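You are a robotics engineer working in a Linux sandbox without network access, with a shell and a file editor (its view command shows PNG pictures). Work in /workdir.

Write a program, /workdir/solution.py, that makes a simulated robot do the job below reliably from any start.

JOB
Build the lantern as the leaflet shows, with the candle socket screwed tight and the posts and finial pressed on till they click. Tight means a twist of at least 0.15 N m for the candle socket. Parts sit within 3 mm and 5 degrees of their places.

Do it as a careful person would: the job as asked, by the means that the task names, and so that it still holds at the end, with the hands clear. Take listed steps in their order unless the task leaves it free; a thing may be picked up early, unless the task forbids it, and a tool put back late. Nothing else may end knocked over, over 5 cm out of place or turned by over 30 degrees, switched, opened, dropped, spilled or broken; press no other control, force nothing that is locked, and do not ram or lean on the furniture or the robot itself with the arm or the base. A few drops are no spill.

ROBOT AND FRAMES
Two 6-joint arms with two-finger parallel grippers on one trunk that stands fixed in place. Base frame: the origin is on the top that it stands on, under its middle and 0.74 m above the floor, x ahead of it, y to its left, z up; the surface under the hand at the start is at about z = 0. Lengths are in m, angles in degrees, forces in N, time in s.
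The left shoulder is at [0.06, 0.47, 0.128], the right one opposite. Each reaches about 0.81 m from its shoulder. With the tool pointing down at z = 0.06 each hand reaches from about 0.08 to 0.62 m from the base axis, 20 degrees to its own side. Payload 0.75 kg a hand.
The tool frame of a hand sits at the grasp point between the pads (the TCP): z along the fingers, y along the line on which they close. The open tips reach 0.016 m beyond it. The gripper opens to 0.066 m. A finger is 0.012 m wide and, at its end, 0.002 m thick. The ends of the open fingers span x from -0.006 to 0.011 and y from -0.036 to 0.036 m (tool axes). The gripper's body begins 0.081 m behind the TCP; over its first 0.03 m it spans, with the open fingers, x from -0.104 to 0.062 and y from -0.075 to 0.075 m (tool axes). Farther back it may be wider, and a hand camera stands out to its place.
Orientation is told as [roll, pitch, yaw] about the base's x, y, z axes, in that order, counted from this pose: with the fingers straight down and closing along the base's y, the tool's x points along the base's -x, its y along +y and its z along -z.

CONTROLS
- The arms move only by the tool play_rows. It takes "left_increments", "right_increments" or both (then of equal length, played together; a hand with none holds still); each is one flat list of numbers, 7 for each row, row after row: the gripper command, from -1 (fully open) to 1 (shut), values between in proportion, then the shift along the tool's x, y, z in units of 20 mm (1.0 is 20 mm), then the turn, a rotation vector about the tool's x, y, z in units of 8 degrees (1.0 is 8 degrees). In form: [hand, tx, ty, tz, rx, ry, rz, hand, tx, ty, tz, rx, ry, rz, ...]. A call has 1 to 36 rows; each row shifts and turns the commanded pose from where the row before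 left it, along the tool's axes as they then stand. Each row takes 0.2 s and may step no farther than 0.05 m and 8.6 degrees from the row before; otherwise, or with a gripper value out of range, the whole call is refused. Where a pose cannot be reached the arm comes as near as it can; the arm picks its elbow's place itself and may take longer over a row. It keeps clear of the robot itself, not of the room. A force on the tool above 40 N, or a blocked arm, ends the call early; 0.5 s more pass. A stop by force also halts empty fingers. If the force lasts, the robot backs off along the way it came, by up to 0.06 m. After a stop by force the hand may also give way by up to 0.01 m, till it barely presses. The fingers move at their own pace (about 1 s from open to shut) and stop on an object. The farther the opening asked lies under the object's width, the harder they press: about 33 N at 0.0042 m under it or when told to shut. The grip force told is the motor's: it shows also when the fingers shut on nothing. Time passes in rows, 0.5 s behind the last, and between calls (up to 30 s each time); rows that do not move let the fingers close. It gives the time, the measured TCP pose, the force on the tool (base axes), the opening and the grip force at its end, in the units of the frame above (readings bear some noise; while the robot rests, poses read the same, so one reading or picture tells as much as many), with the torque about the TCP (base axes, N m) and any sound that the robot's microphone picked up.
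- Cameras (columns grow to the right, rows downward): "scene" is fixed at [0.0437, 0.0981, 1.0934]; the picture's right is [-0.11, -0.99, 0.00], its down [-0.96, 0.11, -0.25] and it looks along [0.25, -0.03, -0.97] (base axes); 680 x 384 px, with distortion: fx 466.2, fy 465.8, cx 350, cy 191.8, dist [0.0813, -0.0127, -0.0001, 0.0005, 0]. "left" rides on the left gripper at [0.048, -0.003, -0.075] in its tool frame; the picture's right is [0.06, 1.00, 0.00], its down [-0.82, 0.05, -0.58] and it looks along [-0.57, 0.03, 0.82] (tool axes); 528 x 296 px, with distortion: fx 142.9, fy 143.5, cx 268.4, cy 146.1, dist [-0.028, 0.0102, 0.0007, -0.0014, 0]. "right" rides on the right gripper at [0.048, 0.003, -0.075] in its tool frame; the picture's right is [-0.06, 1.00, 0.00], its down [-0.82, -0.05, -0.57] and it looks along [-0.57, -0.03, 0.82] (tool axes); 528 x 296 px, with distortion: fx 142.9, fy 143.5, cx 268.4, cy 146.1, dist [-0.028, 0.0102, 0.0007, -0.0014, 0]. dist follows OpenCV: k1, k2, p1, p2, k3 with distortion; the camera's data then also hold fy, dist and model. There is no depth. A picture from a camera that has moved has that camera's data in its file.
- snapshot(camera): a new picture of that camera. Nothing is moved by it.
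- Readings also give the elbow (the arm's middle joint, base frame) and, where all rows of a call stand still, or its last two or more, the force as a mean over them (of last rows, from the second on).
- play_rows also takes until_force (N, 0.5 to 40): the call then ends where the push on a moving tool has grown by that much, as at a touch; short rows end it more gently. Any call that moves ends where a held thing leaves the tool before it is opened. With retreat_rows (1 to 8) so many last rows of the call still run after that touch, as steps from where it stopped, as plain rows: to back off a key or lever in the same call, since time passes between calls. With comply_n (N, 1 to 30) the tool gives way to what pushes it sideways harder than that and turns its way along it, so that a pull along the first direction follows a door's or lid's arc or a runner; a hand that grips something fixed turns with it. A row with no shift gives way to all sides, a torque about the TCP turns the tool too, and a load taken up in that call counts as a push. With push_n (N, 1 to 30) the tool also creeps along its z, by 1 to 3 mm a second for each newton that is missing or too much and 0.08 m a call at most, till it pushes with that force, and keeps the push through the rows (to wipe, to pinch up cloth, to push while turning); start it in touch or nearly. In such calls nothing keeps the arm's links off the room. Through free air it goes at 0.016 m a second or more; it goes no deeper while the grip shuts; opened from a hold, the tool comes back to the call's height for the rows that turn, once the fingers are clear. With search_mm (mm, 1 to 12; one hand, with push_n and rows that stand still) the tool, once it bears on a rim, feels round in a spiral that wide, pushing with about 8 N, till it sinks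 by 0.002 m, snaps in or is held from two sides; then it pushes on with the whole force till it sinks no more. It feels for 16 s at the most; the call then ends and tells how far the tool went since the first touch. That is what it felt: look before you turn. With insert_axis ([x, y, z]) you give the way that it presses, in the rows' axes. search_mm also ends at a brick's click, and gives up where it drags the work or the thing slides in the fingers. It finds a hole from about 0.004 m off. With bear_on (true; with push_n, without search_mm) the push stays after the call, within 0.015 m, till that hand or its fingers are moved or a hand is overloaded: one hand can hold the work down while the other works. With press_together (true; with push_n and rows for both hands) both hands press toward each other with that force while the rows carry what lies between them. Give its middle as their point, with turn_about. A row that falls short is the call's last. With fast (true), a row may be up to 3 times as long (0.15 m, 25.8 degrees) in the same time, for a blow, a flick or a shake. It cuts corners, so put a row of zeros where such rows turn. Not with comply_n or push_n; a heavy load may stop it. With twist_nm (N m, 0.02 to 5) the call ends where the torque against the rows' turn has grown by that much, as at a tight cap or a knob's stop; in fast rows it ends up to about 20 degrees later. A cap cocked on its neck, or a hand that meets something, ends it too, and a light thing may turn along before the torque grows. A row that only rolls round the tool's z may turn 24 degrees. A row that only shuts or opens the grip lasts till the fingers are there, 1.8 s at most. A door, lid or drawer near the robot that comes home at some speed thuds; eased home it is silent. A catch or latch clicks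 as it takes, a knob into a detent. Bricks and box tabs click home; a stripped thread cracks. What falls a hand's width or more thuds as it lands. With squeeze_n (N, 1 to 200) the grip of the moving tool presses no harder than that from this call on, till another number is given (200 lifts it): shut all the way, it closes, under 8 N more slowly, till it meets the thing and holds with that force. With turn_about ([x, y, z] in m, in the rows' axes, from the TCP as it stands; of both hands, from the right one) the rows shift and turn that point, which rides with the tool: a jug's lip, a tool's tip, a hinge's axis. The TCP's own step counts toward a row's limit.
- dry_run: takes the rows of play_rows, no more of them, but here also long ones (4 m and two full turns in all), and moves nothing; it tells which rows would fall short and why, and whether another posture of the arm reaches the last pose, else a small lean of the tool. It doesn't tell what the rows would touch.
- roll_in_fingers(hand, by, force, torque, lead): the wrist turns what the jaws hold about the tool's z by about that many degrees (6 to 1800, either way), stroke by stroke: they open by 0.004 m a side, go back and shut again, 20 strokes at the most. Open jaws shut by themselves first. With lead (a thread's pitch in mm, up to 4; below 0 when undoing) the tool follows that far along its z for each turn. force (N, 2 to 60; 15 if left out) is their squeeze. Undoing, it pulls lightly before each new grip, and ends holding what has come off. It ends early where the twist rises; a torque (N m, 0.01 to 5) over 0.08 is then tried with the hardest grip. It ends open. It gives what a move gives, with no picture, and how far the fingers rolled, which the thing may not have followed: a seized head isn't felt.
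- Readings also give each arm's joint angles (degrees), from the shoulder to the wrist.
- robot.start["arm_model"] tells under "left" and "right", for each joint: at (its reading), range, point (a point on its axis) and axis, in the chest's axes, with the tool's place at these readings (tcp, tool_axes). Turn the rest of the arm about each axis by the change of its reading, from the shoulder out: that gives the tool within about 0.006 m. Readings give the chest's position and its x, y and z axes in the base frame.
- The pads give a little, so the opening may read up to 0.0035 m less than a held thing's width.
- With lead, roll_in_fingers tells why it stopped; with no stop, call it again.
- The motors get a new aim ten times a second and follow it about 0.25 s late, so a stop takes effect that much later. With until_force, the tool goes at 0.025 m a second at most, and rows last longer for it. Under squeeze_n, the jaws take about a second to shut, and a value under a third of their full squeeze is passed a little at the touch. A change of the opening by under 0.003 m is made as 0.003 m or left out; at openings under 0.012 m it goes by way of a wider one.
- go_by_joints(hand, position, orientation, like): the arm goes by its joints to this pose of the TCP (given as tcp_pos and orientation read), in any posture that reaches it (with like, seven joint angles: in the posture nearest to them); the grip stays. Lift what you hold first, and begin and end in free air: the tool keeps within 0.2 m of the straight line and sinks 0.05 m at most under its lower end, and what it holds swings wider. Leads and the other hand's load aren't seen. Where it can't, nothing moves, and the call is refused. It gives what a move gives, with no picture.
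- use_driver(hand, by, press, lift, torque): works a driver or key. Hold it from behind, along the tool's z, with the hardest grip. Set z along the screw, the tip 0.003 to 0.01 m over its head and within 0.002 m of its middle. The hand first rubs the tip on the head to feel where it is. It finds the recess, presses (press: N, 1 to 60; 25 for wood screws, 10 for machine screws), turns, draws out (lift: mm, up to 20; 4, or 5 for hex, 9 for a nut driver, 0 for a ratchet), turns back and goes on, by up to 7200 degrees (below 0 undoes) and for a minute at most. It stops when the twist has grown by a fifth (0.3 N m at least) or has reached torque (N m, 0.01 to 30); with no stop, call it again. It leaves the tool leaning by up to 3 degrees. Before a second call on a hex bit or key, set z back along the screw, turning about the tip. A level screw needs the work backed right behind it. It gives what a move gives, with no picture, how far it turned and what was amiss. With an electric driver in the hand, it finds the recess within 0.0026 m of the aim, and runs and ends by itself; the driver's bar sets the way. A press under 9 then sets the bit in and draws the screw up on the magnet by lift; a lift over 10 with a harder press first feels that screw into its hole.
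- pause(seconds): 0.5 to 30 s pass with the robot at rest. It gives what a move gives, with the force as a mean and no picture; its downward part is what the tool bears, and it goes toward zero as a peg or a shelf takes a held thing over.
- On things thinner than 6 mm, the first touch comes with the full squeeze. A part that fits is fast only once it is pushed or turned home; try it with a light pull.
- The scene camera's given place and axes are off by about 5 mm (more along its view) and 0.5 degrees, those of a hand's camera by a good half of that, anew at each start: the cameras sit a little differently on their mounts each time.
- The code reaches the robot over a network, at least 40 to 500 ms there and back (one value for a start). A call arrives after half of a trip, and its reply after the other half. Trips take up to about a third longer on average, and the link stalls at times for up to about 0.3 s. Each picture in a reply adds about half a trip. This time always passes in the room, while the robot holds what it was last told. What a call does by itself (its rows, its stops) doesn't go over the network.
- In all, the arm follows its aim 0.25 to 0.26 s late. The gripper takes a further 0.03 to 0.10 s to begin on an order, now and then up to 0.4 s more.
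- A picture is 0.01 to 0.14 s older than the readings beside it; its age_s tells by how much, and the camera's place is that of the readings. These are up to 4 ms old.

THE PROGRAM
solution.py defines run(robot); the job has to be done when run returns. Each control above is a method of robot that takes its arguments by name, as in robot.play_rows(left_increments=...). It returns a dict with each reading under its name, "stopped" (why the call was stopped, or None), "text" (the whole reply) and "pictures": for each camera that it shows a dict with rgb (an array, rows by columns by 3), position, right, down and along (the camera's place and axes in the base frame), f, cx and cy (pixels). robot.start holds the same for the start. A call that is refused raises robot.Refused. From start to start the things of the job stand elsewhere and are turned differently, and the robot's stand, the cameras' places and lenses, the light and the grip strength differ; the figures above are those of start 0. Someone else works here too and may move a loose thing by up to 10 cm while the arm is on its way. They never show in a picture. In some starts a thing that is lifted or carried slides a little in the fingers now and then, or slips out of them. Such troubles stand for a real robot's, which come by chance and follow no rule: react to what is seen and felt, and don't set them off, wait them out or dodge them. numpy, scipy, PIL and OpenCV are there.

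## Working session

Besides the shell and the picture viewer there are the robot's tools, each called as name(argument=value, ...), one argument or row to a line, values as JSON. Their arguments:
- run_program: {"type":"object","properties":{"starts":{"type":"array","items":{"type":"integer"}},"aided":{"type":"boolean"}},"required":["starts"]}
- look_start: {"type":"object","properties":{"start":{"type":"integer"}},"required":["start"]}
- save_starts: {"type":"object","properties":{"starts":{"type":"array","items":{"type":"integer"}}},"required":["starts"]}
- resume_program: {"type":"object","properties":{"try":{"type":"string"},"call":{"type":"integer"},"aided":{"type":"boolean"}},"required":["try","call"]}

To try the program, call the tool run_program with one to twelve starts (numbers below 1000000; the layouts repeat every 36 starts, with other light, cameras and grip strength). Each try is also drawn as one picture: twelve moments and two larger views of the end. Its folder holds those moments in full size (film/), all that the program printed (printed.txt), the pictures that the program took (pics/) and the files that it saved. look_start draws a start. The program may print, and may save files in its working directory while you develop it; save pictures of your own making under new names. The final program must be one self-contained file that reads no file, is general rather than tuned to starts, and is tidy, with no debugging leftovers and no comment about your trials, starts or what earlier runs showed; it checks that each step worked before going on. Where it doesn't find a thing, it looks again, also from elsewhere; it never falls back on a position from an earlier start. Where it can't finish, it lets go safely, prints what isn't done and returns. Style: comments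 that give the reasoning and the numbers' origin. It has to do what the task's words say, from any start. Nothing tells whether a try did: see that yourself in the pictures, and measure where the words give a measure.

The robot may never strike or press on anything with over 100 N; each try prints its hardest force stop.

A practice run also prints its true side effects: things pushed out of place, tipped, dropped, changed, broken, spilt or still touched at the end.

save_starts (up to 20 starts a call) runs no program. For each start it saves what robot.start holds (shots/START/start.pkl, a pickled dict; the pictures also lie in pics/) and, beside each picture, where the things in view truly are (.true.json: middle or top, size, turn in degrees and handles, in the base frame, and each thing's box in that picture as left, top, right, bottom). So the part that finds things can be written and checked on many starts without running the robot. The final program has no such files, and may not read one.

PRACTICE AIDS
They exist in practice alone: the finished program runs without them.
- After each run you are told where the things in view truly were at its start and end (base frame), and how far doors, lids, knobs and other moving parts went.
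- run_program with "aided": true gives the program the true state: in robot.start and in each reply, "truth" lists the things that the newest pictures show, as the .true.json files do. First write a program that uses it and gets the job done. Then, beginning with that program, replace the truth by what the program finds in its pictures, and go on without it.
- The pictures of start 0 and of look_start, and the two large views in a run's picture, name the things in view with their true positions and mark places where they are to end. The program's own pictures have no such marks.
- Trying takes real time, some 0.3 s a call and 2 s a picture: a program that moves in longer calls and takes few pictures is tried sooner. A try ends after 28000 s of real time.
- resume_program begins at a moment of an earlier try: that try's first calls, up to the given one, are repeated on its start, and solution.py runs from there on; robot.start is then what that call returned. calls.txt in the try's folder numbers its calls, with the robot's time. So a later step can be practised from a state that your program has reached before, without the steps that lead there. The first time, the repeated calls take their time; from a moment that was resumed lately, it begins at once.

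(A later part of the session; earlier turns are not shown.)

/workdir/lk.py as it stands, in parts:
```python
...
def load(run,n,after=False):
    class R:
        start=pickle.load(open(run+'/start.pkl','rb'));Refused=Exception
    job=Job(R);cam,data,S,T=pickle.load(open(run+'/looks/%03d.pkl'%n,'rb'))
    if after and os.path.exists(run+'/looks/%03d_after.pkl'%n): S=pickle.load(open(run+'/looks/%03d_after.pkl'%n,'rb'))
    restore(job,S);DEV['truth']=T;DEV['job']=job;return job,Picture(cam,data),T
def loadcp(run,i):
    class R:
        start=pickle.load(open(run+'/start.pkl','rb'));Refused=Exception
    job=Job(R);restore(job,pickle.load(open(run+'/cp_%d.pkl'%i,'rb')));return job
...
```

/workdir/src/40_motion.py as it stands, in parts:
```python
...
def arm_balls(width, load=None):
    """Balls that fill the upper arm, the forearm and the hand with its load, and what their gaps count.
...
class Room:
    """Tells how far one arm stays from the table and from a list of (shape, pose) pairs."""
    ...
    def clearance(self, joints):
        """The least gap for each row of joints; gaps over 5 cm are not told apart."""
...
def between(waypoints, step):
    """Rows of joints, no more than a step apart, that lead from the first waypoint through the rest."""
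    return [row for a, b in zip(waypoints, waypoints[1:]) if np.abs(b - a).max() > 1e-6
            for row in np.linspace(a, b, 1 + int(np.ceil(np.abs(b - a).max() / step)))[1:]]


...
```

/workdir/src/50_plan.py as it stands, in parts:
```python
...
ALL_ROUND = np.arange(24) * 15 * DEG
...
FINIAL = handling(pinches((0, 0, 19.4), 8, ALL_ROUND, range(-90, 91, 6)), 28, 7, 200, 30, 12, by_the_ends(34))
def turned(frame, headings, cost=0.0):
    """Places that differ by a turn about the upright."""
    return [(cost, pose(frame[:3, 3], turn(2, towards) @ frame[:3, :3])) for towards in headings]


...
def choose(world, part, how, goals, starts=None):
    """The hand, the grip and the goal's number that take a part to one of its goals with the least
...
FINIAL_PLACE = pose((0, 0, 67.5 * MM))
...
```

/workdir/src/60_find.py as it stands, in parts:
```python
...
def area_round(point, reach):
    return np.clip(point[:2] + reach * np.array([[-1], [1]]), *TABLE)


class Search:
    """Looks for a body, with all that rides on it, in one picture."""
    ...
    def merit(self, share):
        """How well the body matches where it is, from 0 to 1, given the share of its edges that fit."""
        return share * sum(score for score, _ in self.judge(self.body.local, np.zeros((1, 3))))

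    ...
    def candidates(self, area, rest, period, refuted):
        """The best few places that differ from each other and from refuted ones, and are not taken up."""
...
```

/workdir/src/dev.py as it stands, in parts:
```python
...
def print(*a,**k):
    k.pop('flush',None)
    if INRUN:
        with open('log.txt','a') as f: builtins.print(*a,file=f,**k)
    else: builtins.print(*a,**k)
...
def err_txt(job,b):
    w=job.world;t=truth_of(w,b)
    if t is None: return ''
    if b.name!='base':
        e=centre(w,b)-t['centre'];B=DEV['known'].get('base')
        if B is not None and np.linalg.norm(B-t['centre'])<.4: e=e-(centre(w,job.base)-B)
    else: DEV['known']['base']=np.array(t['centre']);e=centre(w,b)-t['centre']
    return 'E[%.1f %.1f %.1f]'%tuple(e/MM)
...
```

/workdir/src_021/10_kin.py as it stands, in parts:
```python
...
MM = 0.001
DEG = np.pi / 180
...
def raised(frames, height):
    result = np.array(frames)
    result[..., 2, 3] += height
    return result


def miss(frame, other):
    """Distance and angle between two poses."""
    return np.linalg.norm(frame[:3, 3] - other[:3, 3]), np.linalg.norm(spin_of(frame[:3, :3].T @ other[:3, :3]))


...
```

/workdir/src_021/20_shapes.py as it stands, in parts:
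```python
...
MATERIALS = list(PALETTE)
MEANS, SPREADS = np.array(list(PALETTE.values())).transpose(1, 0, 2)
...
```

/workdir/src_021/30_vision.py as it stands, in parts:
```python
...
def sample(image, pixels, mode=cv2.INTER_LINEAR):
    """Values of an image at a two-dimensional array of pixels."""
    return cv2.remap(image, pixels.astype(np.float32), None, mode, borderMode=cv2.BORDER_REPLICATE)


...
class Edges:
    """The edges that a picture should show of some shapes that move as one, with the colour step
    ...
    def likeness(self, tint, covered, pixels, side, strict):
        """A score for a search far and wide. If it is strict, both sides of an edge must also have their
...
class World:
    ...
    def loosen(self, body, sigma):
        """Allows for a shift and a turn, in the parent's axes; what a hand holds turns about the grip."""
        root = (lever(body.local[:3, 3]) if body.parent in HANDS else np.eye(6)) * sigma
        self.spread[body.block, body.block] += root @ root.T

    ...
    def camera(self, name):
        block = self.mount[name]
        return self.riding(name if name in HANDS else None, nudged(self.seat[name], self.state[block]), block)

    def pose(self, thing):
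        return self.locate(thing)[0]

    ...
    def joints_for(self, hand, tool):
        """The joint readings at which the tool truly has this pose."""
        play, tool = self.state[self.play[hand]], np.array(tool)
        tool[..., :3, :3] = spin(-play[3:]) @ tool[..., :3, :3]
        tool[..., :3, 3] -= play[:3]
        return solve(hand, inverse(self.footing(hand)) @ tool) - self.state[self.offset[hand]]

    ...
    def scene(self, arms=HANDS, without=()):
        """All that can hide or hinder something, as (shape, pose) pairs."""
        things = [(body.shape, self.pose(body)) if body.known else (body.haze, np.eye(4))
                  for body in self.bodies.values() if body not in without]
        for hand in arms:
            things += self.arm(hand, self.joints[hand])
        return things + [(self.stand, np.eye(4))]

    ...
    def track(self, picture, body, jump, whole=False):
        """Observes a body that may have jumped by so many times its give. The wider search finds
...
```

```bash
cd /workdir && export OMP_NUM_THREADS=1 OPENBLAS_NUM_THREADS=1 && awk '/== 7/{f=1} f' runs/022_start26/log.txt | cut -c1-190 | head -110
```

```text
== 7 the fourth post cpu 102
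TAKE green pane left lean 40 cost 2.1
  #264 t583 r r28  F[1 0 4] w66.0  
  #265 t586 l r11  F[-2  3  2] w17.7  
     err [1.6 -2.3 -2.2]mm [0.5 -0.2 -0.2]d
  look100 l rack:0.57(0.5 0.0d)E[-2.1 1.9 0.3] green:0.91(1.4 0.7d)E[-2.2 3.3 0.5]
  #267 t588 l r5  F[-1  2  1] w17.7  
  #268 t590 l r5  F[0 2 1] w17.7  
  #269 t593 l r8 {'until_force': 10} F[ 1 -2  4] w17.7  
     err [-0.6 0.5 2.0]mm [0.1 0.3 0.6]d
   short 2.0
  look101 l green:0.74(0.4 0.3d)E[-2.4 3.2 0.4]
  #271 t595 l r3 {'squeeze_n': 200} F[ 0 -2  4] w2.4  
  #272 t596 l r5  F[ 0  0 -6] w2.4  
     err [0.4 -0.6 0.5]mm [-0.1 0.3 -0.0]d
SET green pane on base lean 40
  #274 t605 l r36  F[  3 -10   5] w2.4  
  #275 t607 l r5  F[  3 -10   3] w2.4  
     err [-2.3 2.3 2.2]mm [-0.6 0.7 0.1]d
  #276 t612 r r24  F[-8 -7 -2] w66.0  
  look103 r base:0.79(0.2 0.0d)E[1.4 -4.9 -0.2] green:0.98(1.5 0.3d)E[-0.0 -0.5 0.6]
  look104 l base:0.82(0.4 0.1d)E[1.8 -5.1 -0.2] green:0.89(0.9 0.4d)E[0.7 -0.1 0.3]
  #279 t615 l r5  F[ 2 -8  4] w2.4  
  look105 r base:0.80(0.2 0.0d)E[1.7 -5.2 -0.2] green:0.94(0.2 0.1d)E[0.4 0.4 0.9]
  look106 l base:0.86(0.1 0.2d)E[1.7 -5.1 -0.2] green:0.67(0.1 0.2d)E[0.8 0.6 0.9]
  #282 t622 l r29 {'until_force': 10} F[-4  1  8] w2.4  
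     err [1.7 -0.6 2.5]mm [-0.0 -0.3 0.4]d
   short 2.5
  look107 r base:0.76(0.2 0.1d)E[1.8 -5.0 -0.2] green:0.82(0.4 0.1d)E[0.2 0.2 0.1]
  look108 l base:0.72(0.0 0.1d)E[1.9 -5.0 -0.2]
   astray 2.7 [3.0 -0.8 0.1]mm [-0.1 -0.3 0.5]d
  #285 t625 l r3  F[-1 -1  4] w18.4  
  #286 t627 l r6  F[ 0  0 -6] w18.4  
     err [1.5 -2.1 -0.2]mm [-0.1 -0.4 -0.0]d
  look109 r base:0.74(0.1 0.0d)E[1.9 -4.9 -0.2] green:1.00(0.2 0.9d)E[-2.3 1.9 -0.2]
  look110 l base:0.82(0.1 0.1d)E[1.9 -5.0 -0.2] green:0.84(0.8 1.0d)E[-3.0 1.1 0.1]
   astray 1.3 [-0.7 0.1 0.1]mm [0.9 0.0 -179.3]d
TAKE blue pane left lean 40 cost 2.5
  #290 t634 r r24  F[5 0 5] w66.0  
  #291 t640 l r26  F[  5 -10   1] w18.4  
     err [2.3 -1.3 -6.1]mm [0.7 0.1 -0.3]d
  look112 l rack:0.76(1.0 0.2d)E[-1.8 1.2 0.2] blue:1.00(0.2 0.2d)E[-2.5 1.4 0.3]
  #293 t642 l r5  F[  8 -17   3] w18.4  
  #294 t646 l r8 {'until_force': 10} F[ 0 -2  3] w18.4  
     err [0.8 -1.0 0.4]mm [0.1 -0.3 0.0]d
   short 0.4
  look113 l blue:0.98(0.9 0.2d)E[-2.4 0.5 0.1]
  #296 t647 l r3 {'squeeze_n': 200} F[-1  0  3] w2.4  
  #297 t649 l r5  F[-2  5 -5] w2.4  
     err [0.4 -1.3 -1.3]mm [-0.1 0.0 -0.1]d
SET blue pane on base lean 40
  #299 t655 l r21  F[ 4 -5  1] w2.4  
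     err [-0.3 3.3 0.0]mm [-0.5 0.2 0.2]d
  #300 t660 r r23  F[ -1 -10  -2] w66.0  
  look115 r base:0.74(0.4 0.1d)E[1.3 -5.0 -0.2] blue:0.99(0.5 0.1d)E[-0.1 -0.4 0.2]
  look116 l base:0.86(0.2 0.2d)E[1.5 -5.0 -0.2] blue:0.89(0.2 0.1d)E[0.4 -1.0 0.2]
  #303 t662 l r5  F[ 8 -6  3] w2.4  
  look117 r base:0.74(0.3 0.1d)E[1.2 -4.9 -0.2] blue:1.00(0.6 0.3d)E[-0.1 -0.2 -0.1]
  look118 l base:0.84(0.2 0.1d)E[1.4 -5.0 -0.2] blue:0.93(0.3 0.1d)E[0.5 -0.7 -0.3]
  #306 t665 l r5  F[ 6 -7  2] w2.4  
  #307 t667 l r5  F[ 8 -9  4] w2.4  
  #308 t674 l r29 {'until_force': 10} F[0 0 6] w2.4  
     err [0.5 -1.3 2.3]mm [-0.0 -0.1 0.1]d
   short 2.3
  look119 r base:0.83(0.5 0.1d)E[0.9 -4.9 -0.2] blue:0.83(0.6 0.3d)E[1.2 -0.3 0.1]
  look120 l base:0.83(0.6 0.1d)E[1.4 -5.0 -0.2]
   astray 2.2 [2.3 -1.2 0.1]mm [0.3 -0.7 0.3]d
  #311 t676 l r3  F[ 0 -1  3] w18.4  
  #312 t678 l r6  F[ 0  0 -5] w18.4  
     err [0.8 -1.2 1.9]mm [-0.1 0.0 0.0]d
  look121 r base:0.78(0.2 0.0d)E[1.3 -4.9 -0.2] blue:0.82(1.0 0.4d)E[0.3 0.3 0.1]
  look122 l base:0.72(0.2 0.0d)E[1.3 -5.1 -0.2] blue:0.72(4.0 2.9d)E[-1.2 -5.1 -2.5]
   astray 7.2 [-2.0 -3.3 -2.4]mm [1.2 -4.8 179.6]d
  the blue pane sits 7 mm off its place
TROUBLE the blue pane sits 7 mm off its place 
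   astray 1.3 [-0.7 0.1 0.1]mm [0.9 -0.0 -179.3]d
   astray 7.2 [-2.0 -3.3 -2.4]mm [1.2 -4.8 179.6]d
  search rack scene k124 False m0.00 err -1 2s
TAKE blue pane left lean 37 cost 1.7
  #317 t684 l r5  F[-1  0  3] w18.4  
     err [-0.8 -2.7 1.0]mm [0.0 -0.3 -0.0]d
  look125 l base:0.82(0.0 0.1d)E[1.3 -5.0 -0.2] blue:0.79(3.8 2.1d)E[-1.7 -10.0 -4.7]
  #319 t686 l r5  F[0 0 3] w18.4  
  #320 t688 l r5  F[ 2 -2  3] w18.4  
  #321 t689 l r5  F[-4  2  1] w18.4  
  #322 t692 l r8 {'until_force': 10} F[ 1 -1  3] w18.4  
     err [0.3 -0.8 1.4]mm [-0.0 0.1 -0.2]d
   short 1.4
  look126 l blue:0.78(1.1 1.6d)E[-1.8 -7.5 -3.9]
  #324 t694 l r3 {'squeeze_n': 200} F[ 2 -2  4] w2.4  
  #325 t696 l r5  F[ 4 -3 -3] w2.4  
     err [0.3 0.0 -1.2]mm [0.0 0.1 -0.1]d
  search rack scene k127 False m0.00 err -1 2s
SET blue pane on base lean 39
  #327 t704 l r22  F[ 6 -7  3] w2.4  
     err [1.0 0.7 -0.3]mm [-0.0 0.3 0.2]d
  look128 r base:0.79(0.3 0.0d)E[0.7 -4.2 -0.2] blue:0.96(26.6 8.2d)E[-0.0 -0.9 0.0]
  look129 l base:0.85(0.2 0.1d)E[0.8 -4.2 -0.2] blue:0.93(0.3 0.2d)E[0.5 -1.1 -0.3]
  #330 t707 l r7  F[ 7 -7  2] w2.4  
  look130 r base:0.82(0.2 0.1d)E[0.7 -4.3 -0.2] blue:0.99(0.6 0.3d)E[0.2 -0.9 0.2]
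  look131 l base:0.89(0.2 0.1d)E[0.9 -4.2 -0.2] blue:0.76(0.3 0.1d)E[0.7 -1.5 0.1]
  #333 t709 l r5  F[ 8 -8  4] w2.4  
  #334 t716 l r29 {'until_force': 10} F[0 0 5] w2.4  
     err [-0.0 -1.7 2.3]mm [-0.5 -0.1 0.0]d
   short 2.3
  look132 r base:0.84(0.2 0.1d)E[0.6 -4.3 -0.2] blue:0.93(0.8 0.1d)E[-0.0 -2.2 0.5]
  look133 l base:0.83(0.1 0.1d)E[0.6 -4.3 -0.2]
   astray 3.4 [0.7 -4.0 0.3]mm [-0.6 -0.1 0.1]d
  #337 t718 l r3  F[-2  2  2] w18.4  
  #338 t720 l r6  F[ 0 -1 -6] w18.4  
```

```bash
cd /workdir && export OMP_NUM_THREADS=1 OPENBLAS_NUM_THREADS=1 && grep -n "" runs/022_start28/log.txt | awk -F: '/TAKE red/{f=1} f' | cut -d: -f2- | cut -c1-170 | grep -v "^     err" | head -48; echo; grep -B22 -A3 "yellow pane sits 8" runs/022_start26/log.txt | cut -c1-170| grep -v "^     err" | head -22
```

```text
TAKE red pane right lean 30 cost 0.7
  #296 t713 r r12  F[0 0 3] w17.9  
  look116 r base:0.79(0.1 0.1d)E[0.8 -0.5 -0.2] rack:0.69(0.3 0.7d)E[-3.1 -0.0 0.6] red:0.90(0.4 0.7d)E[-2.2 -0.8 0.7]
  #298 t716 r r5  F[1 1 5] w17.9  
  #299 t719 r r8 {'until_force': 10} F[0 2 4] w17.9  
   short 0.5
  look117 r red:0.73(0.3 0.5d)E[-2.1 -0.8 0.8]
  #301 t722 r r3 {'squeeze_n': 200} F[1 1 4] w2.7  
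  #302 t724 r r5  F[ 0  0 -6] w2.3  
SET red pane on base lean 31
  #304 t730 l r20  F[ 3 -1  2] w18.2  
  #305 t734 r r17  F[ 4 10  4] w2.3  
  #306 t740 l r22  F[0 0 3] w65.7  
  look119 l base:0.74(0.1 0.1d)E[0.8 -0.4 -0.2] red:0.96(0.6 0.3d)E[-0.5 -0.5 0.1]
  look120 r base:0.83(0.1 0.1d)E[1.0 -0.4 -0.2] red:0.82(0.3 0.1d)E[-0.8 -0.8 -0.1]
  #309 t743 r r5  F[ 4 11  5] w2.3  
  #310 t745 r r5  F[ 4 12  6] w2.3  
  look121 l base:0.71(0.1 0.1d)E[0.9 -0.4 -0.2] red:0.89(0.3 0.3d)E[-0.4 -0.7 -0.0]
  look122 r base:0.78(0.1 0.1d)E[0.8 -0.5 -0.2] red:0.78(0.2 0.0d)E[-0.9 -1.2 0.1]
  #313 t749 r r5  F[ 4 10  3] w2.3  
  #314 t751 r r5  F[3 9 3] w2.3  
  #315 t758 r r29 {'until_force': 10} F[-1  2  5] w2.3  
   short 3.1
  look123 l base:0.77(0.2 0.1d)E[0.9 -0.3 -0.2] red:0.80(0.5 0.1d)E[-0.2 -1.2 1.2]
  look124 r base:0.82(0.0 0.0d)E[0.9 -0.3 -0.2] red:0.74(1.0 0.3d)E[-0.7 -1.6 1.2]
   astray 2.0 [0.1 -2.0 1.2]mm [-0.4 0.1 0.1]d
  #318 t762 r r3  F[-1  0  3] w18.2  
  #319 t764 r r6  F[ 0  1 -6] w18.2  
  look125 l base:0.80(0.1 0.0d)E[0.8 -0.3 -0.2] red:0.87(4.8 4.6d)E[1.5 -6.7 -1.6]
  look126 r base:0.71(0.1 0.0d)E[0.8 -0.4 -0.2] red:0.67(2.4 4.0d)E[-1.6 -4.8 0.3]
   astray 4.9 [-0.5 -3.1 0.4]mm [1.5 -0.2 1.0]d
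  the red pane sits 5 mm off its place
TROUBLE the red pane sits 5 mm off its place 
TAKE red pane right lean 32 cost 0.7
  #324 t770 r r5  F[-1  1  4] w18.2  
  look129 r base:0.71(0.1 0.0d)E[0.9 -0.2 -0.2] red:0.62(1.7 1.1d)E[-2.7 -5.0 0.5]
  #326 t773 r r5  F[-2 -1  2] w18.2  
  #327 t776 r r8 {'until_force': 10} F[1 1 5] w18.2  
   short 0.5
  look130 r red:0.73(0.7 0.3d)E[-2.6 -4.9 1.0]
  #329 t778 r r3 {'squeeze_n': 200} F[0 0 4] w2.3  
  #330 t780 r r5  F[-1  0 -6] w2.3  
SET red pane on base lean 30
  #332 t786 r r18  F[ 7 15 -2] w2.7  
   TRUE MOVE base [-21.   5.  44.] 1.0
   TRUE MOVE rack [ -1. -16.   0.] 9.0
  look132 l base:0.23(0.1 0.0d)E[22.3 -5.0 -44.2] red:0.72(11.6 3.5d)E[-18.8 3.1 44.1]
  look133 r base:0.22(0.0 0.0d)E[22.3 -5.0 -44.2] red:0.39(0.0 0.0d)E[-18.9 2.6 44.1]

SET yellow pane on base lean 50
  #386 t821 l r26  F[ 1 -1 -5] w66.0  
  #387 t829 r r34  F[ 3 11  2] w2.4  
  #388 t835 l r29  F[-6  5 -2] w66.0  
  look157 l base:0.71(0.2 0.2d)E[0.7 -4.7 -0.1] yellow:0.97(2.4 0.0d)E[-0.3 -0.0 0.2]
  look158 r base:0.79(0.2 0.2d)E[0.8 -4.6 -0.1] yellow:0.56(0.6 0.3d)E[-0.7 0.1 -0.0]
  #391 t838 r r5  F[ 2 14  4] w2.4  
  look159 l base:0.69(0.1 0.2d)E[0.7 -4.6 -0.1] yellow:0.93(0.6 0.5d)E[-0.4 0.2 0.5]
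  look160 r base:0.89(0.1 0.2d)E[0.6 -4.7 -0.1] yellow:0.75(0.8 0.4d)E[-0.8 0.9 -0.0]
  #394 t846 r r29 {'until_force': 10} F[1 3 6] w2.4  
   short 2.3
  look161 l base:0.63(0.1 0.1d)E[0.7 -4.6 -0.1] yellow:0.88(0.7 0.1d)E[-0.2 0.3 -0.3]
  look162 r base:0.70(0.3 0.0d)E[0.5 -4.4 -0.1]
   astray 1.6 [0.9 1.2 -1.1]mm [0.4 0.0 -0.1]d
  #397 t848 r r3  F[0 2 4] w18.4  
  #398 t850 r r6  F[-1  0 -5] w18.4  
  look163 l base:0.50(0.1 0.0d)E[0.6 -4.4 -0.1] yellow:0.95(1.1 0.9d)E[-0.4 -1.0 -0.9]
  look164 r base:0.84(0.2 0.0d)E[0.4 -4.6 -0.1] yellow:0.70(8.3 2.1d)E[-0.8 8.2 -0.8]
   astray 8.2 [0.3 8.2 -0.8]mm [-0.2 0.0 -178.3]d
  the yellow pane sits 8 mm off its place
TROUBLE the yellow pane sits 8 mm off its place regrip
   astray 1.3 [0.2 1.4 0.6]mm [0.2 0.0 2.2]d
```

```bash
cd /workdir && export OMP_NUM_THREADS=1 OPENBLAS_NUM_THREADS=1 && awk '/== 11/{f=1} f' runs/022_start5/log.txt | cut -c1-170 | head -20; cat > t25.py <<'E'
from lk import *
job=loadcp('runs/022_start5',11);w=job.world
goals=[(c,w.pose(job.roof)@p) for c,p in turned(FINIAL_PLACE,ALL_ROUND)]
plan=choose(w,job.finial,FINIAL,goals)[0]
print(plan.cost,plan.hand,w.width,job.arms.opening)
tool=w.pose(job.finial)@plan.grip
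for op in (FINIAL.opening,0.066):
  room=Room(w,plan.hand,w.scene(()),arm_balls(op))
  print(op,room.clearance(w.joints_for(plan.hand,raised([tool]*4,np.array([0,.01,.025,.05]))))/MM)
E
python3 t25.py
```

```text
== 11 the roof cpu 150
TAKE finial left lean -21 cost 9.2
  #444 t1048 r r24  F[ 4 -1  4] w45.6  
  there is no room for the left arm
TROUBLE there is no room for the left arm 
TAKE finial left lean -21 cost 9.2
  there is no room for the left arm
TROUBLE there is no room for the left arm regrip
TAKE finial left lean -21 cost 9.2
  there is no room for the left arm
TROUBLE there is no room for the left arm 
TAKE finial left lean -21 cost 9.2
  there is no room for the left arm
TROUBLE there is no room for the left arm regrip
TAKE finial left lean -21 cost 9.2
  there is no room for the left arm
GAVE UP the finial
  #453 t1075 l r19  F[ 0 -2 -5] w48.0  
12.939257405361626 left {'left': 0.0659, 'right': 0.0456} {'left': 0.066, 'right': 0.046}
0.042 [-0.6  4.7 11.1 26. ]
0.066 [-9.8 -8.5 -1.6 14.3]
```

```bash
cd /workdir && awk '/== 7/{f=1} f' runs/022_start5/log.txt | cut -c1-150 | grep -B14 -A3 "short 1[12][0-9]" | grep -v "^  #.*r5 " | head -70
```

```text
  look149 l base:0.83(0.3 0.1d)E[2.2 3.0 -0.2] yellow:0.89(0.2 0.1d)E[-1.0 0.5 -0.0]
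  look150 r base:0.76(0.1 0.1d)E[2.3 3.1 -0.2] yellow:0.57(0.4 0.2d)E[-0.6 -0.2 -0.2]
  #353 t867 r r29 {'until_force': 10} F[-6 -9 -7] w2.7 row 3 (right hand): force on tool changed by as much as was asked 
     err [-0.7 -0.5 135.0]mm [-0.0 0.0 0.2]d
  #354 t869 r r28 {'until_force': 10} F[-6 -8 -6] w2.7 row 4 (right hand): force on tool changed by as much as was asked 
     err [-0.7 -0.5 130.9]mm [-0.2 0.3 0.1]d
  #355 t871 r r28 {'until_force': 10} F[-6 -9 -6] w2.7 row 5 (right hand): force on tool changed by as much as was asked 
     err [-1.7 0.2 123.7]mm [-0.3 0.4 0.6]d
  #356 t872 r r26 {'until_force': 10} F[-6 -7 -6] w2.7 row 4 (right hand): force on tool changed by as much as was asked 
     err [-1.5 0.3 119.4]mm [-0.4 0.4 0.6]d
  #357 t874 r r25 {'until_force': 10} F[-6 -8 -6] w2.7 row 4 (right hand): force on tool changed by as much as was asked 
     err [-2.2 0.8 118.1]mm [-0.4 0.1 1.3]d
   short 118.1
     err [1.2 3.6 -1.6]mm [-0.2 0.3 0.5]d
  #359 t879 r r9  F[ 9 14  6] w2.7  
--
  look153 l base:0.89(0.1 0.1d)E[2.0 2.9 -0.2] yellow:0.84(0.3 0.1d)E[-0.5 -0.1 0.3]
  look154 r base:0.83(0.3 0.1d)E[2.3 2.9 -0.2] yellow:0.73(0.4 0.1d)E[-0.1 -1.3 -0.1]
  #369 t893 r r29 {'until_force': 10} F[ -7 -10  -8] w2.7 row 2 (right hand): force on tool changed by as much as was asked 
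     err [-0.6 0.4 133.5]mm [-0.3 0.1 0.3]d
  #370 t895 r r28 {'until_force': 10} F[-6 -7 -7] w2.7 row 4 (right hand): force on tool changed by as much as was asked 
     err [-0.9 0.3 127.2]mm [-0.6 0.5 0.2]d
  #371 t897 r r27 {'until_force': 10} F[-6 -8 -6] w2.7 row 5 (right hand): force on tool changed by as much as was asked 
     err [-1.4 0.4 125.0]mm [-0.8 0.6 0.5]d
  #372 t898 r r26 {'until_force': 10} F[0 0 0] w2.7 row 3 (right hand): force on tool changed by as much as was asked 
     err [-0.7 0.9 124.7]mm [-0.4 0.3 0.7]d
   short 124.7
  #373 t900 r r4  F[-12 -15  -9] w2.7  
     err [0.4 3.2 -3.3]mm [-0.4 0.3 0.7]d
```

```bash
cd /workdir && export OMP_NUM_THREADS=1 OPENBLAS_NUM_THREADS=1 && grep -B4 -A8 "rack is not where it was$" runs/022_start26/log.txt runs/022_start5/log.txt -h | cut -c1-190 | grep -v "^     err"; python3 lk.py 022_26 022_26:137,022_5:140,022_26:27,022_26:30 rack,green,blue,red,yellow,socket
```

```text
TAKE red pane right lean 40 cost 1.5
  #342 t731 r r33  F[2 0 3] w18.4  
  look137 r base:0.66(0.1 0.1d)E[0.8 -4.3 -0.2] rack:0.32(0.0 0.0d)E[-3.2 0.8 0.2] red:0.43(0.0 0.0d)E[-2.1 0.6 0.1]
  the rack is not where it was
TROUBLE the rack is not where it was 
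 FIND rack
  #345 t740 l r31  F[3 3 3] w18.4  
  #346 t742 r r5  F[1 0 2] w66.0  
  look139 r base:0.66(0.3 0.0d)E[0.7 -4.1 -0.2] rack:0.54(0.1 0.0d)E[-3.1 0.7 0.2] holder:0.90(0.1 0.1d) frame:0.58(0.2 0.1d)E[-3.0 0.4 -0.1] roof:0.71(0.5 0.0d)E[-1.0 1.9 -0.5]
  #348 t749 r r26  F[1 1 4] w66.0  
  look140 r base:0.83(0.4 0.1d)E[0.6 -3.7 -0.1] rack:0.66(1.8 0.3d)E[-1.4 -0.2 0.2] frame:0.96(0.2 0.1d)E[-2.9 -0.1 -0.1]
TAKE red pane right lean 40 cost 1.5
--
TAKE yellow pane right lean 50 cost 3.7
  #330 t815 r r6  F[1 1 4] w17.9  
  look140 r base:0.71(0.1 0.0d)E[2.4 2.9 -0.3] rack:0.39(0.0 0.0d)E[-1.8 0.5 0.1] yellow:0.42(0.0 0.0d)E[0.3 -0.3 -0.1]
  the rack is not where it was
TROUBLE the rack is not where it was 
 FIND rack
  #333 t823 l r22  F[ 5 -1  6] w17.5  
  #334 t829 r r23  F[1 1 3] w65.9  
  look142 r base:0.88(0.2 0.1d)E[2.3 3.0 -0.2] rack:0.62(1.5 1.2d)E[-0.1 0.6 0.1] frame:0.97(0.2 0.0d)E[3.2 3.8 -0.2]
TAKE yellow pane right lean 50 cost 3.6
  #337 t838 r r26  F[0 2 4] w17.9  
```

View /workdir/v/a.png

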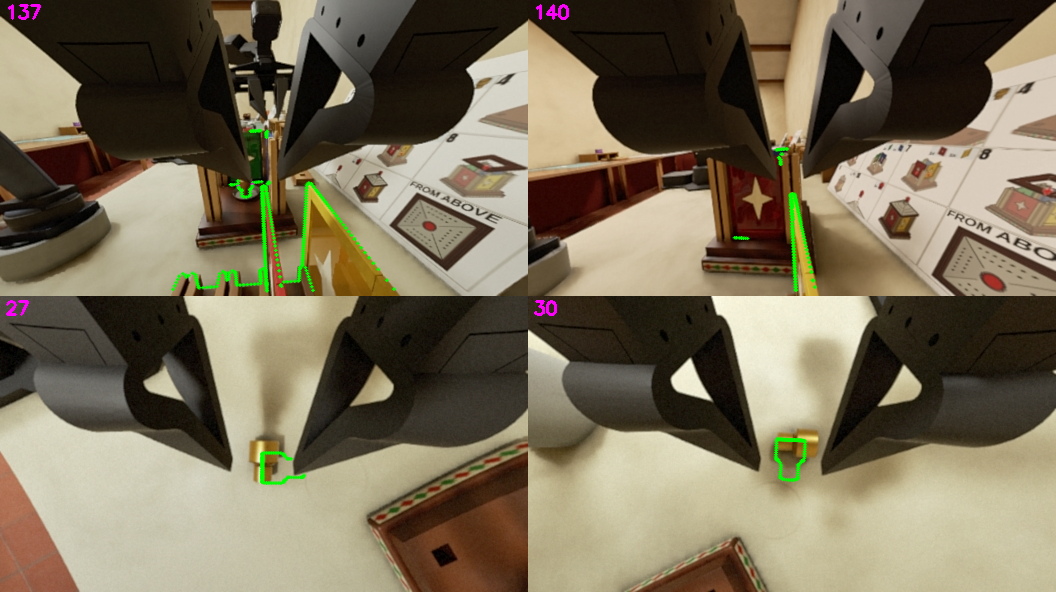

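```bash
cd /workdir && awk '/== 1 /{f=1} /== 2 /{f=0} f' runs/022_start26/log.txt | cut -c1-170 | grep -v "^     err" | head -60
```

```text
== 1 the drip dish cpu 61
TAKE socket left lean 0 cost 4.9
  #51 t140 l r14  F[-1 -1  3] w43.5  
  search socket left k23 True m0.66 err 3 1s
  look23 l base:0.92(0.3 0.1d)E[1.0 -4.0 -0.1] socket:0.90(0.3 0.5d)E[0.3 0.9 -0.6]
  #53 t144 l r5  F[0 0 4] w43.5  
  #54 t146 l r8 {'until_force': 10} F[-1 -1  2] w43.5  
   short -0.7
  look24 l socket:0.90(0.2 0.4d)E[0.4 0.9 -0.6]
  #56 t148 l r3 {'squeeze_n': 200} F[-1  1  2] w25.5  
  #57 t150 l r4  F[-1  0 -7] w25.5  
SET socket on None lean 0
  #58 t155 l r23  F[ 0 -1  3] w25.5  
  look25 l socket:0.96(1.2 3.4d)E[1.4 -0.3 -0.5]
  #60 t157 l r6  F[-2  0  2] w25.5  
  #61 t159 l r5 {'until_force': 10} F[-1  1  2] w25.5 row 5 (left hand): force on tool changed by as much as was asked 
   short 2.0
  #62 t160 l r3  F[-4  3  8] w41.5  
  #63 t162 l r6  F[ 1  1 -4] w42.5  
  look26 l socket:0.82(0.5 0.5d)E[1.5 -0.5 0.4]
TAKE socket left lean -36 cost 1.9
  #65 t170 l r36  F[ 4 -4 -1] w42.5  
  #66 t173 l r9  F[-3  1  2] w42.5  
  search socket left k27 True m0.32 err 24 1s
  look27 l base:1.00(0.3 0.1d)E[0.8 -4.6 -0.1] socket:0.59(40.3 92.0d)E[14.2 -14.2 0.5]
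  the socket lies otherwise than it seemed
TROUBLE the socket lies otherwise than it seemed 
TAKE socket left lean -36 cost 1.9
  #70 t185 l r36  F[ 1 -3 -2] w42.5  
  #71 t189 l r18  F[-1 -2  4] w42.5  
  search socket left k30 False m0.00 err -1 1s
  look30 l socket:0.46(0.0 0.0d)E[14.5 -14.1 0.5]
  the socket is not where it was
TROUBLE the socket is not where it was regrip
 FIND socket
  #74 t198 l r31  F[ 0  0 -4] w65.6  
  search socket left k32 True m0.52 err 5 1s
  look32 l base:0.73(0.2 0.1d)E[0.7 -4.4 -0.1] rack:0.70(0.3 0.1d) socket:0.89(39.8 91.5d)E[2.1 0.4 0.4]
TAKE socket left lean -36 cost 1.8
  #77 t207 l r26  F[ 1 -2  4] w42.5  
  search socket left k34 False m0.00 err -1 1s
  look34 l base:1.00(0.1 0.0d)E[0.6 -4.4 -0.1] socket:0.70(0.4 0.6d)E[1.9 0.3 0.4]
  #79 t210 l r5  F[2 0 3] w42.5  
  #80 t213 l r8 {'until_force': 10} F[ 1 -1  4] w42.5  
   short 1.6
  look35 l socket:0.67(0.6 0.1d)E[2.2 0.7 0.5]
  #82 t215 l r3 {'squeeze_n': 200} F[3 0 3] w27.9  
  #83 t216 l r4  F[ 0  0 -7] w27.9  
SET socket on base lean 54
  #85 t224 l r33  F[ 1 -1  2] w27.9  
  #86 t230 r r27  F[-1  2  3] w66.0  
  look37 r base:0.84(0.1 0.0d)E[0.4 -4.2 -0.1] socket:0.83(1.3 0.3d)E[-0.3 -0.2 0.4]
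  look38 l base:0.83(0.2 0.2d)E[0.5 -4.4 -0.1] socket:0.71(1.0 0.4d)E[-0.6 -0.8 0.1]
  #89 t232 l r5  F[-3  2  1] w27.9  
  look39 r base:0.91(0.2 0.0d)E[0.4 -4.3 -0.1] socket:0.79(0.2 0.2d)E[-0.3 -0.7 0.8]
  look40 l base:0.88(0.1 0.0d)E[0.5 -4.4 -0.1] socket:0.63(0.4 0.3d)E[-0.2 -1.4 0.2]
  #92 t235 l r5  F[0 1 2] w27.9  
  #93 t237 l r5  F[0 0 2] w27.9  
  #94 t239 l r8 {'until_force': 10} F[-2  2  6] w27.5  
   short 2.4
```

```bash
cd /workdir && export OMP_NUM_THREADS=1 OPENBLAS_NUM_THREADS=1 && cat > t25.py <<'E'
from lk import *
for n in (23,27,34):
  job,pic,T=load('runs/022_start26',n);w=job.world;b=job.socket
  w.loosen(b,0.3*b.give);sh=w.track(pic,b,4);S=Search(w,pic,b)
  print(n,sh,S.merit(sh),err_txt(job,b))
  cam=w.camera(pic.camera)[0]
  e=Edges(pic,cam,[(b.shape,np.eye(4))],b.local,[],-120)
  print(len(e),e.likeness(S.tint,S.covered,e.pixel[None],1.6,False),e.likeness(S.tint,S.covered,e.pixel[None],1.6,True))
  for sign,m in zip((1,-1),e.between.T):
    t=sample(S.tint,(e.pixel+sign*1.6*e.normal)[None])[0]
    for k in np.unique(m): print('  ',sign,MATERIALS[k],(m==k).sum(),np.round(t[m==k].mean(0),2).tolist(),np.round(t[m==k].std(0),2).tolist(),np.round(MEANS[k],2).tolist(),np.round(SPREADS[k],2).tolist())
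  c=S.candidates(area_round(b.local[:3,3],0.045),*b.rests[0],())
  print([ (round(miss(f,b.local)[0]/MM),round(miss(f,b.local)[1]/DEG)) for f in c])
E
python3 t25.py; python3 lk.py 022_26 23,27,30,34 socket,- 70 b
```

```text
23 0.8906122448979592 0.5870482027164472 E[1.3 -3.2 -0.6]
130 [0.7] [0.7]
   1 table 79 [-0.1899999976158142, 0.03999999910593033, 0.03999999910593033] [0.11999999731779099, 0.029999999329447746, 0.03999999910593033] [0.0, 0.0, 0.0] [0.22, 0.03, 0.07]
   1 brass 20 [-0.4699999988079071, 0.20000000298023224, 0.4699999988079071] [0.12999999523162842, 0.07000000029802322, 0.2199999988079071] [-0.7, 0.31, 0.76] [0.4, 0.09, 0.26]
   1 brass wall 31 [-0.6200000047683716, 0.25, 0.6299999952316284] [0.14000000059604645, 0.05999999865889549, 0.20999999344348907] [-0.95, 0.36, 0.62] [0.55, 0.12, 0.33]
   -1 table 17 [-0.28999999165534973, 0.05000000074505806, 0.07999999821186066] [0.10999999940395355, 0.019999999552965164, 0.03999999910593033] [0.0, 0.0, 0.0] [0.22, 0.03, 0.07]
   -1 groove 36 [-1.159999966621399, 0.2800000011920929, 0.6100000143051147] [0.25999999046325684, 0.05000000074505806, 0.12999999523162842] [-1.3, 0.32, 0.44] [0.45, 0.11, 0.19]
   -1 brass 32 [-0.5199999809265137, 0.18000000715255737, 0.38999998569488525] [0.18000000715255737, 0.03999999910593033, 0.12999999523162842] [-0.7, 0.31, 0.76] [0.4, 0.09, 0.26]
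   -1 brass wall 45 [-0.6299999952316284, 0.25, 0.5199999809265137] [0.10999999940395355, 0.029999999329447746, 0.07999999821186066] [-0.95, 0.36, 0.62] [0.55, 0.12, 0.33]
[(2, 5), (13, 24), (14, 24), (38, 91), (28, 63), (38, 91), (55, 177), (42, 158)]
27 0.6035837015218458 0.15567400402223464 E[2.3 -4.8 0.4]
114 [0.4] [0.3]
   1 table 69 [-0.6299999952316284, 0.10999999940395355, 0.2199999988079071] [0.41999998688697815, 0.07000000029802322, 0.12999999523162842] [0.0, 0.0, 0.0] [0.22, 0.03, 0.07]
   1 brass wall 45 [-0.5199999809265137, 0.23000000417232513, 0.5799999833106995] [0.20999999344348907, 0.07000000029802322, 0.15000000596046448] [-0.95, 0.36, 0.62] [0.55, 0.12, 0.33]
   -1 table 45 [-0.5099999904632568, 0.09000000357627869, 0.18000000715255737] [0.4099999964237213, 0.07000000029802322, 0.14000000059604645] [0.0, 0.0, 0.0] [0.22, 0.03, 0.07]
   -1 brass wall 69 [-0.5699999928474426, 0.23000000417232513, 0.5799999833106995] [0.25999999046325684, 0.07999999821186066, 0.17000000178813934] [-0.95, 0.36, 0.62] [0.55, 0.12, 0.33]
[(1, 4), (13, 24), (13, 31), (55, 178), (43, 163), (40, 89), (45, 108), (42, 160)]
34 0.680879494655005 0.18501939048208876 E[2.6 -4.2 0.4]
110 [0.4] [0.3]
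   1 table 67 [-0.6000000238418579, 0.10999999940395355, 0.2199999988079071] [0.4099999964237213, 0.05999999865889549, 0.14000000059604645] [0.0, 0.0, 0.0] [0.22, 0.03, 0.07]
   1 brass wall 43 [-0.5199999809265137, 0.23000000417232513, 0.5799999833106995] [0.20000000298023224, 0.07000000029802322, 0.1599999964237213] [-0.95, 0.36, 0.62] [0.55, 0.12, 0.33]
   -1 table 43 [-0.46000000834465027, 0.09000000357627869, 0.17000000178813934] [0.3700000047683716, 0.05999999865889549, 0.14000000059604645] [0.0, 0.0, 0.0] [0.22, 0.03, 0.07]
   -1 brass wall 67 [-0.5899999737739563, 0.23999999463558197, 0.5799999833106995] [0.25999999046325684, 0.07999999821186066, 0.18000000715255737] [-0.95, 0.36, 0.62] [0.55, 0.12, 0.33]
[(0, 3), (13, 26), (41, 92), (17, 41), (53, 168), (41, 149), (42, 173), (4, 31)]
```

View /workdir/v/a.png

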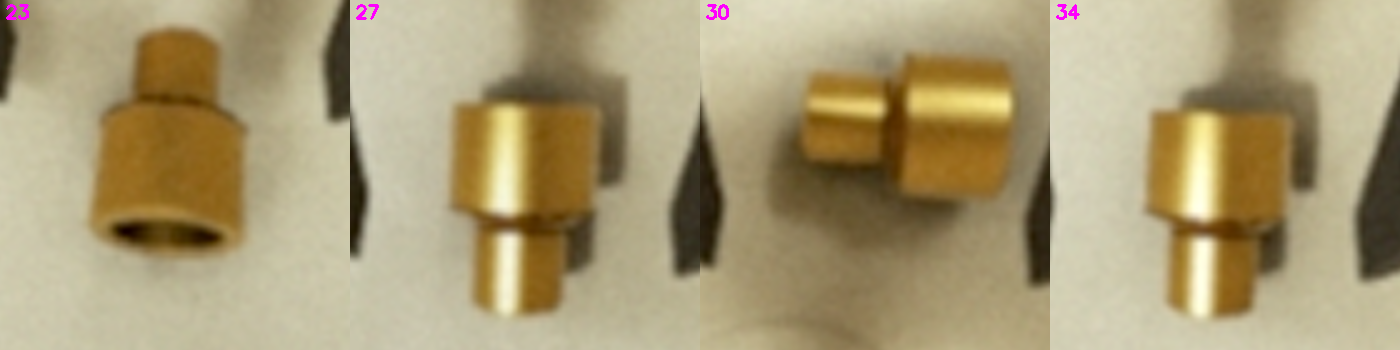

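```bash
cd /workdir && awk '/== 1 /{f=1} /== 2 /{f=0} f' runs/022_start1/log.txt | cut -c1-190 | grep -v "^     err" | head -44; grep -A22 "^#61 " runs/022_start1/texts.txt | grep -i "stop\|left_width\|left_tcp\|heard"
```

```text
== 1 the drip dish cpu 74
TAKE socket left lean -27 cost 1.9
  #48 t142 l r14  F[ 0 -1  3] w41.9  
  search socket left k23 False m0.00 err -1 1s
  look23 l socket:0.54(0.0 0.0d)E[0.6 0.0 -0.7]
  the socket is not where it was
TROUBLE the socket is not where it was 
 FIND socket
  #51 t149 l r22  F[ 4 -5  3] w66.0  
  search socket left k25 True m0.41 err 3 1s
  look25 l base:1.00(0.2 0.1d)E[-3.3 2.3 -0.0] holder:0.86(0.2 0.0d)E[0.1 -0.0 0.1] socket:0.76(0.1 0.2d)E[0.7 0.0 -0.6]
TAKE socket left lean -27 cost 1.8
  #54 t156 l r25  F[ 1 -1  2] w43.9  
  search socket left k27 True m0.38 err 4 1s
  look27 l socket:0.70(0.2 0.0d)E[0.6 0.2 -0.5]
  #56 t161 l r8 {'until_force': 10} F[ 1 -2  3] w43.9  
   short 0.5
  look28 l socket:0.56(0.5 0.0d)E[0.5 0.5 -0.6]
  #58 t162 l r3 {'squeeze_n': 200} F[0 1 2] w28.1  
  #59 t164 l r4  F[-1  0 -6] w28.1  
SET socket on base lean 63
  #61 t168 l r26  F[0 0 1] w0.0 row 14 (left hand): held thing left tool 
  a move was cut short: stopped in row 14 (left hand): the held thing left the tool; the commanded pose is now the measured one
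TROUBLE a move was cut short: stopped in row 14 (left hand): the held thing left the tool; the commanded pose is now the measured one regrip
  #62 t170 l r3  F[-1  4  0] w13.9  
 FIND socket
  #64 t173 l r12  F[ 3 -8  2] w66.0  
  search socket left k31 True m0.42 err 3 1s
  look31 l base:0.82(0.2 0.0d)E[-2.9 2.3 0.0] rack:0.54(0.0 0.0d) holder:0.90(0.1 0.0d)E[-0.1 0.1 0.1] frame:0.73(0.1 0.0d)E[-3.3 3.4 -0.4] socket:0.79(38.8 4.2d)E[1.2 -0.4 0.1] candle:0.82(
TAKE socket left lean -9 cost 5.2
  #67 t186 l r29  F[2 0 4] w42.9  
  search socket left k33 False m0.00 err -1 2s
  look33 l base:0.87(0.1 0.0d)E[-2.8 2.3 0.0] socket:0.54(0.0 0.0d)E[1.3 -0.5 0.1]
  #69 t190 l r5  F[0 0 4] w42.9  
  #70 t192 l r8 {'until_force': 10} F[ 1 -1  4] w42.9  
   short 0.9
  look34 l socket:0.51(0.0 0.0d)E[1.3 -0.5 0.1]
  #72 t194 l r3 {'squeeze_n': 200} F[ 0 -1  5] w26.1  
  #73 t196 l r4  F[ 1  0 -7] w26.1  
SET socket on None lean -9
  #74 t204 l r36  F[0 0 2] w26.1  
  #75 t205 l r2  F[-1 -1  1] w26.1  
  look35 l base:1.00(0.1 0.1d)E[-2.9 2.3 0.0] socket:0.44(0.0 0.0d)E[-1.7 -0.4 1.2]
  look36 l base:1.00(0.3 0.0d)E[-2.7 2.0 0.0] socket:0.70(12.6 15.2d)E[2.5 1.9 -5.4]
left_tcp_pos: [0.2445, 0.2011, 0.0946]
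left_width: 0.0
stopped in row 14 (left hand): the held thing left the tool; the commanded pose is now the measured one
```

```bash
cd /workdir && grep -B8 -A4 "#172" runs/022_start0/log.txt | cut -c1-190; echo; grep -B7 -A5 "#383" runs/022_start4/log.txt | cut -c1-220; grep -A3 "^#383 " runs/022_start4/texts.txt | cut -c1-300;  grep -A25 "^#383 " runs/022_start4/texts.txt | grep -i "stop\|posture\|joint ang" | cut -c1-400; echo; grep -B7 -A3 "short 6.2" runs/022_start4/log.txt | cut -c1-190
```

```text
   short 4.4
  look62 r base:0.84(0.1 0.0d)E[-1.3 0.3 -0.1] post4:0.81(5.6 2.8d)E[0.2 0.1 0.1]
  look63 l base:1.00(0.2 0.0d)E[-1.2 0.1 -0.1] post4:0.85(0.5 0.2d)E[0.5 -1.4 1.1]
   astray 5.3 [0.7 -1.2 2.6]mm [1.8 -0.2 0.9]d
  #168 t421 l r6  F[-1  3 19] w21.8  
  #169 t423 l r6  F[-3  5 25] w21.8  
  #170 t425 l r6  F[-4  4 31] w21.8  
  #171 t427 l r6  F[ 1  0 21] w18.5  
  #172 t429 l r6  F[-11  13  34] w17.0 row 6 (left hand): force on tool passed its limit at 40 N (readings are from after stop) {'heard': 'snap'}
  #173 t431 l r6  F[-6  5 -2] w16.9  
  #174 t432 l r3  F[-3  4  1] w34.8  
  #175 t434 l r6  F[ 2 -1 -6] w34.8  
     err [0.7 1.8 -3.0]mm [0.0 0.2 0.3]d

  #378 t758 r r3 {'squeeze_n': 200} F[2 1 6] w31.4  
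  #379 t759 r r4  F[ 2  0 -6] w31.4  
     err [1.1 0.6 1.1]mm [0.0 -0.1 0.1]d
SET frame on base lean 15
  #381 t765 l r21  F[ 1 -2 -7] w65.9  
  #382 t773 r r29  F[ 3 12  1] w31.4  
     err [0.1 -1.1 -9.0]mm [-1.2 -1.0 0.1]d
  #383 t778 l r34  F[1 0 5] w65.9  {'left hand out of reach, approached as far as the arm can': "row 11 (row 11: the arm can't take that pose from this posture; short by 0.017 m and 3.0 degrees)"}
  a move was cut short: left hand out of reach, approached as far as the arm can
TROUBLE a move was cut short: left hand out of reach, approached as far as the arm can 
  #384 t780 l r6  F[  0  -1 -10] w65.9  
     err [-1.5 -1.8 -1.9]mm [0.1 -0.1 -0.4]d
  #385 t781 r r2  F[ -3 -11  -6] w31.4  
#383 play_rows
time: 777.9
left_tcp_pos: [0.1915, 0.4219, 0.4513]
left_orientation: [-23.8, -36.8, 12.8]
left_joint angles: [-41.3, -48.8, 0.0, 89.6, 41.4, 111.5, -11.1]
left hand out of reach, approached as far as the arm can: row 11 (row 11: the arm can't take that pose from this posture; short by 0.017 m and 3.0 degrees)
right_joint angles: [76.2, 18.5, 0.0, 69.5, 0.6, 81.0, -20.7]

     err [1.2 -0.1 -4.9]mm [0.7 0.7 0.1]d
  look114 l base:0.67(0.1 0.1d)E[2.9 2.9 -0.0] rack:0.67(0.9 0.3d)E[1.9 0.3 0.0] green:0.75(0.7 0.4d)E[0.6 -0.3 0.2]
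  #282 t580 l r5  F[-3  4 -4] w18.2  
  #283 t580 l r8 {'until_force': 10} F[ 11 -21   3] w18.2 row 2 (left hand): force on tool changed by as much as was asked 
     err [-0.1 -0.8 40.7]mm [0.4 0.1 -0.3]d
  #284 t583 l r7 {'until_force': 10} F[ 11 -19   2] w18.2  
     err [0.2 -0.1 6.2]mm [-0.1 -0.3 -0.0]d
   short 6.2
  the green pane does not let the fingers down round it
TROUBLE the green pane does not let the fingers down round it 
  #285 t584 l r4  F[-10  18  -5] w18.2  
```

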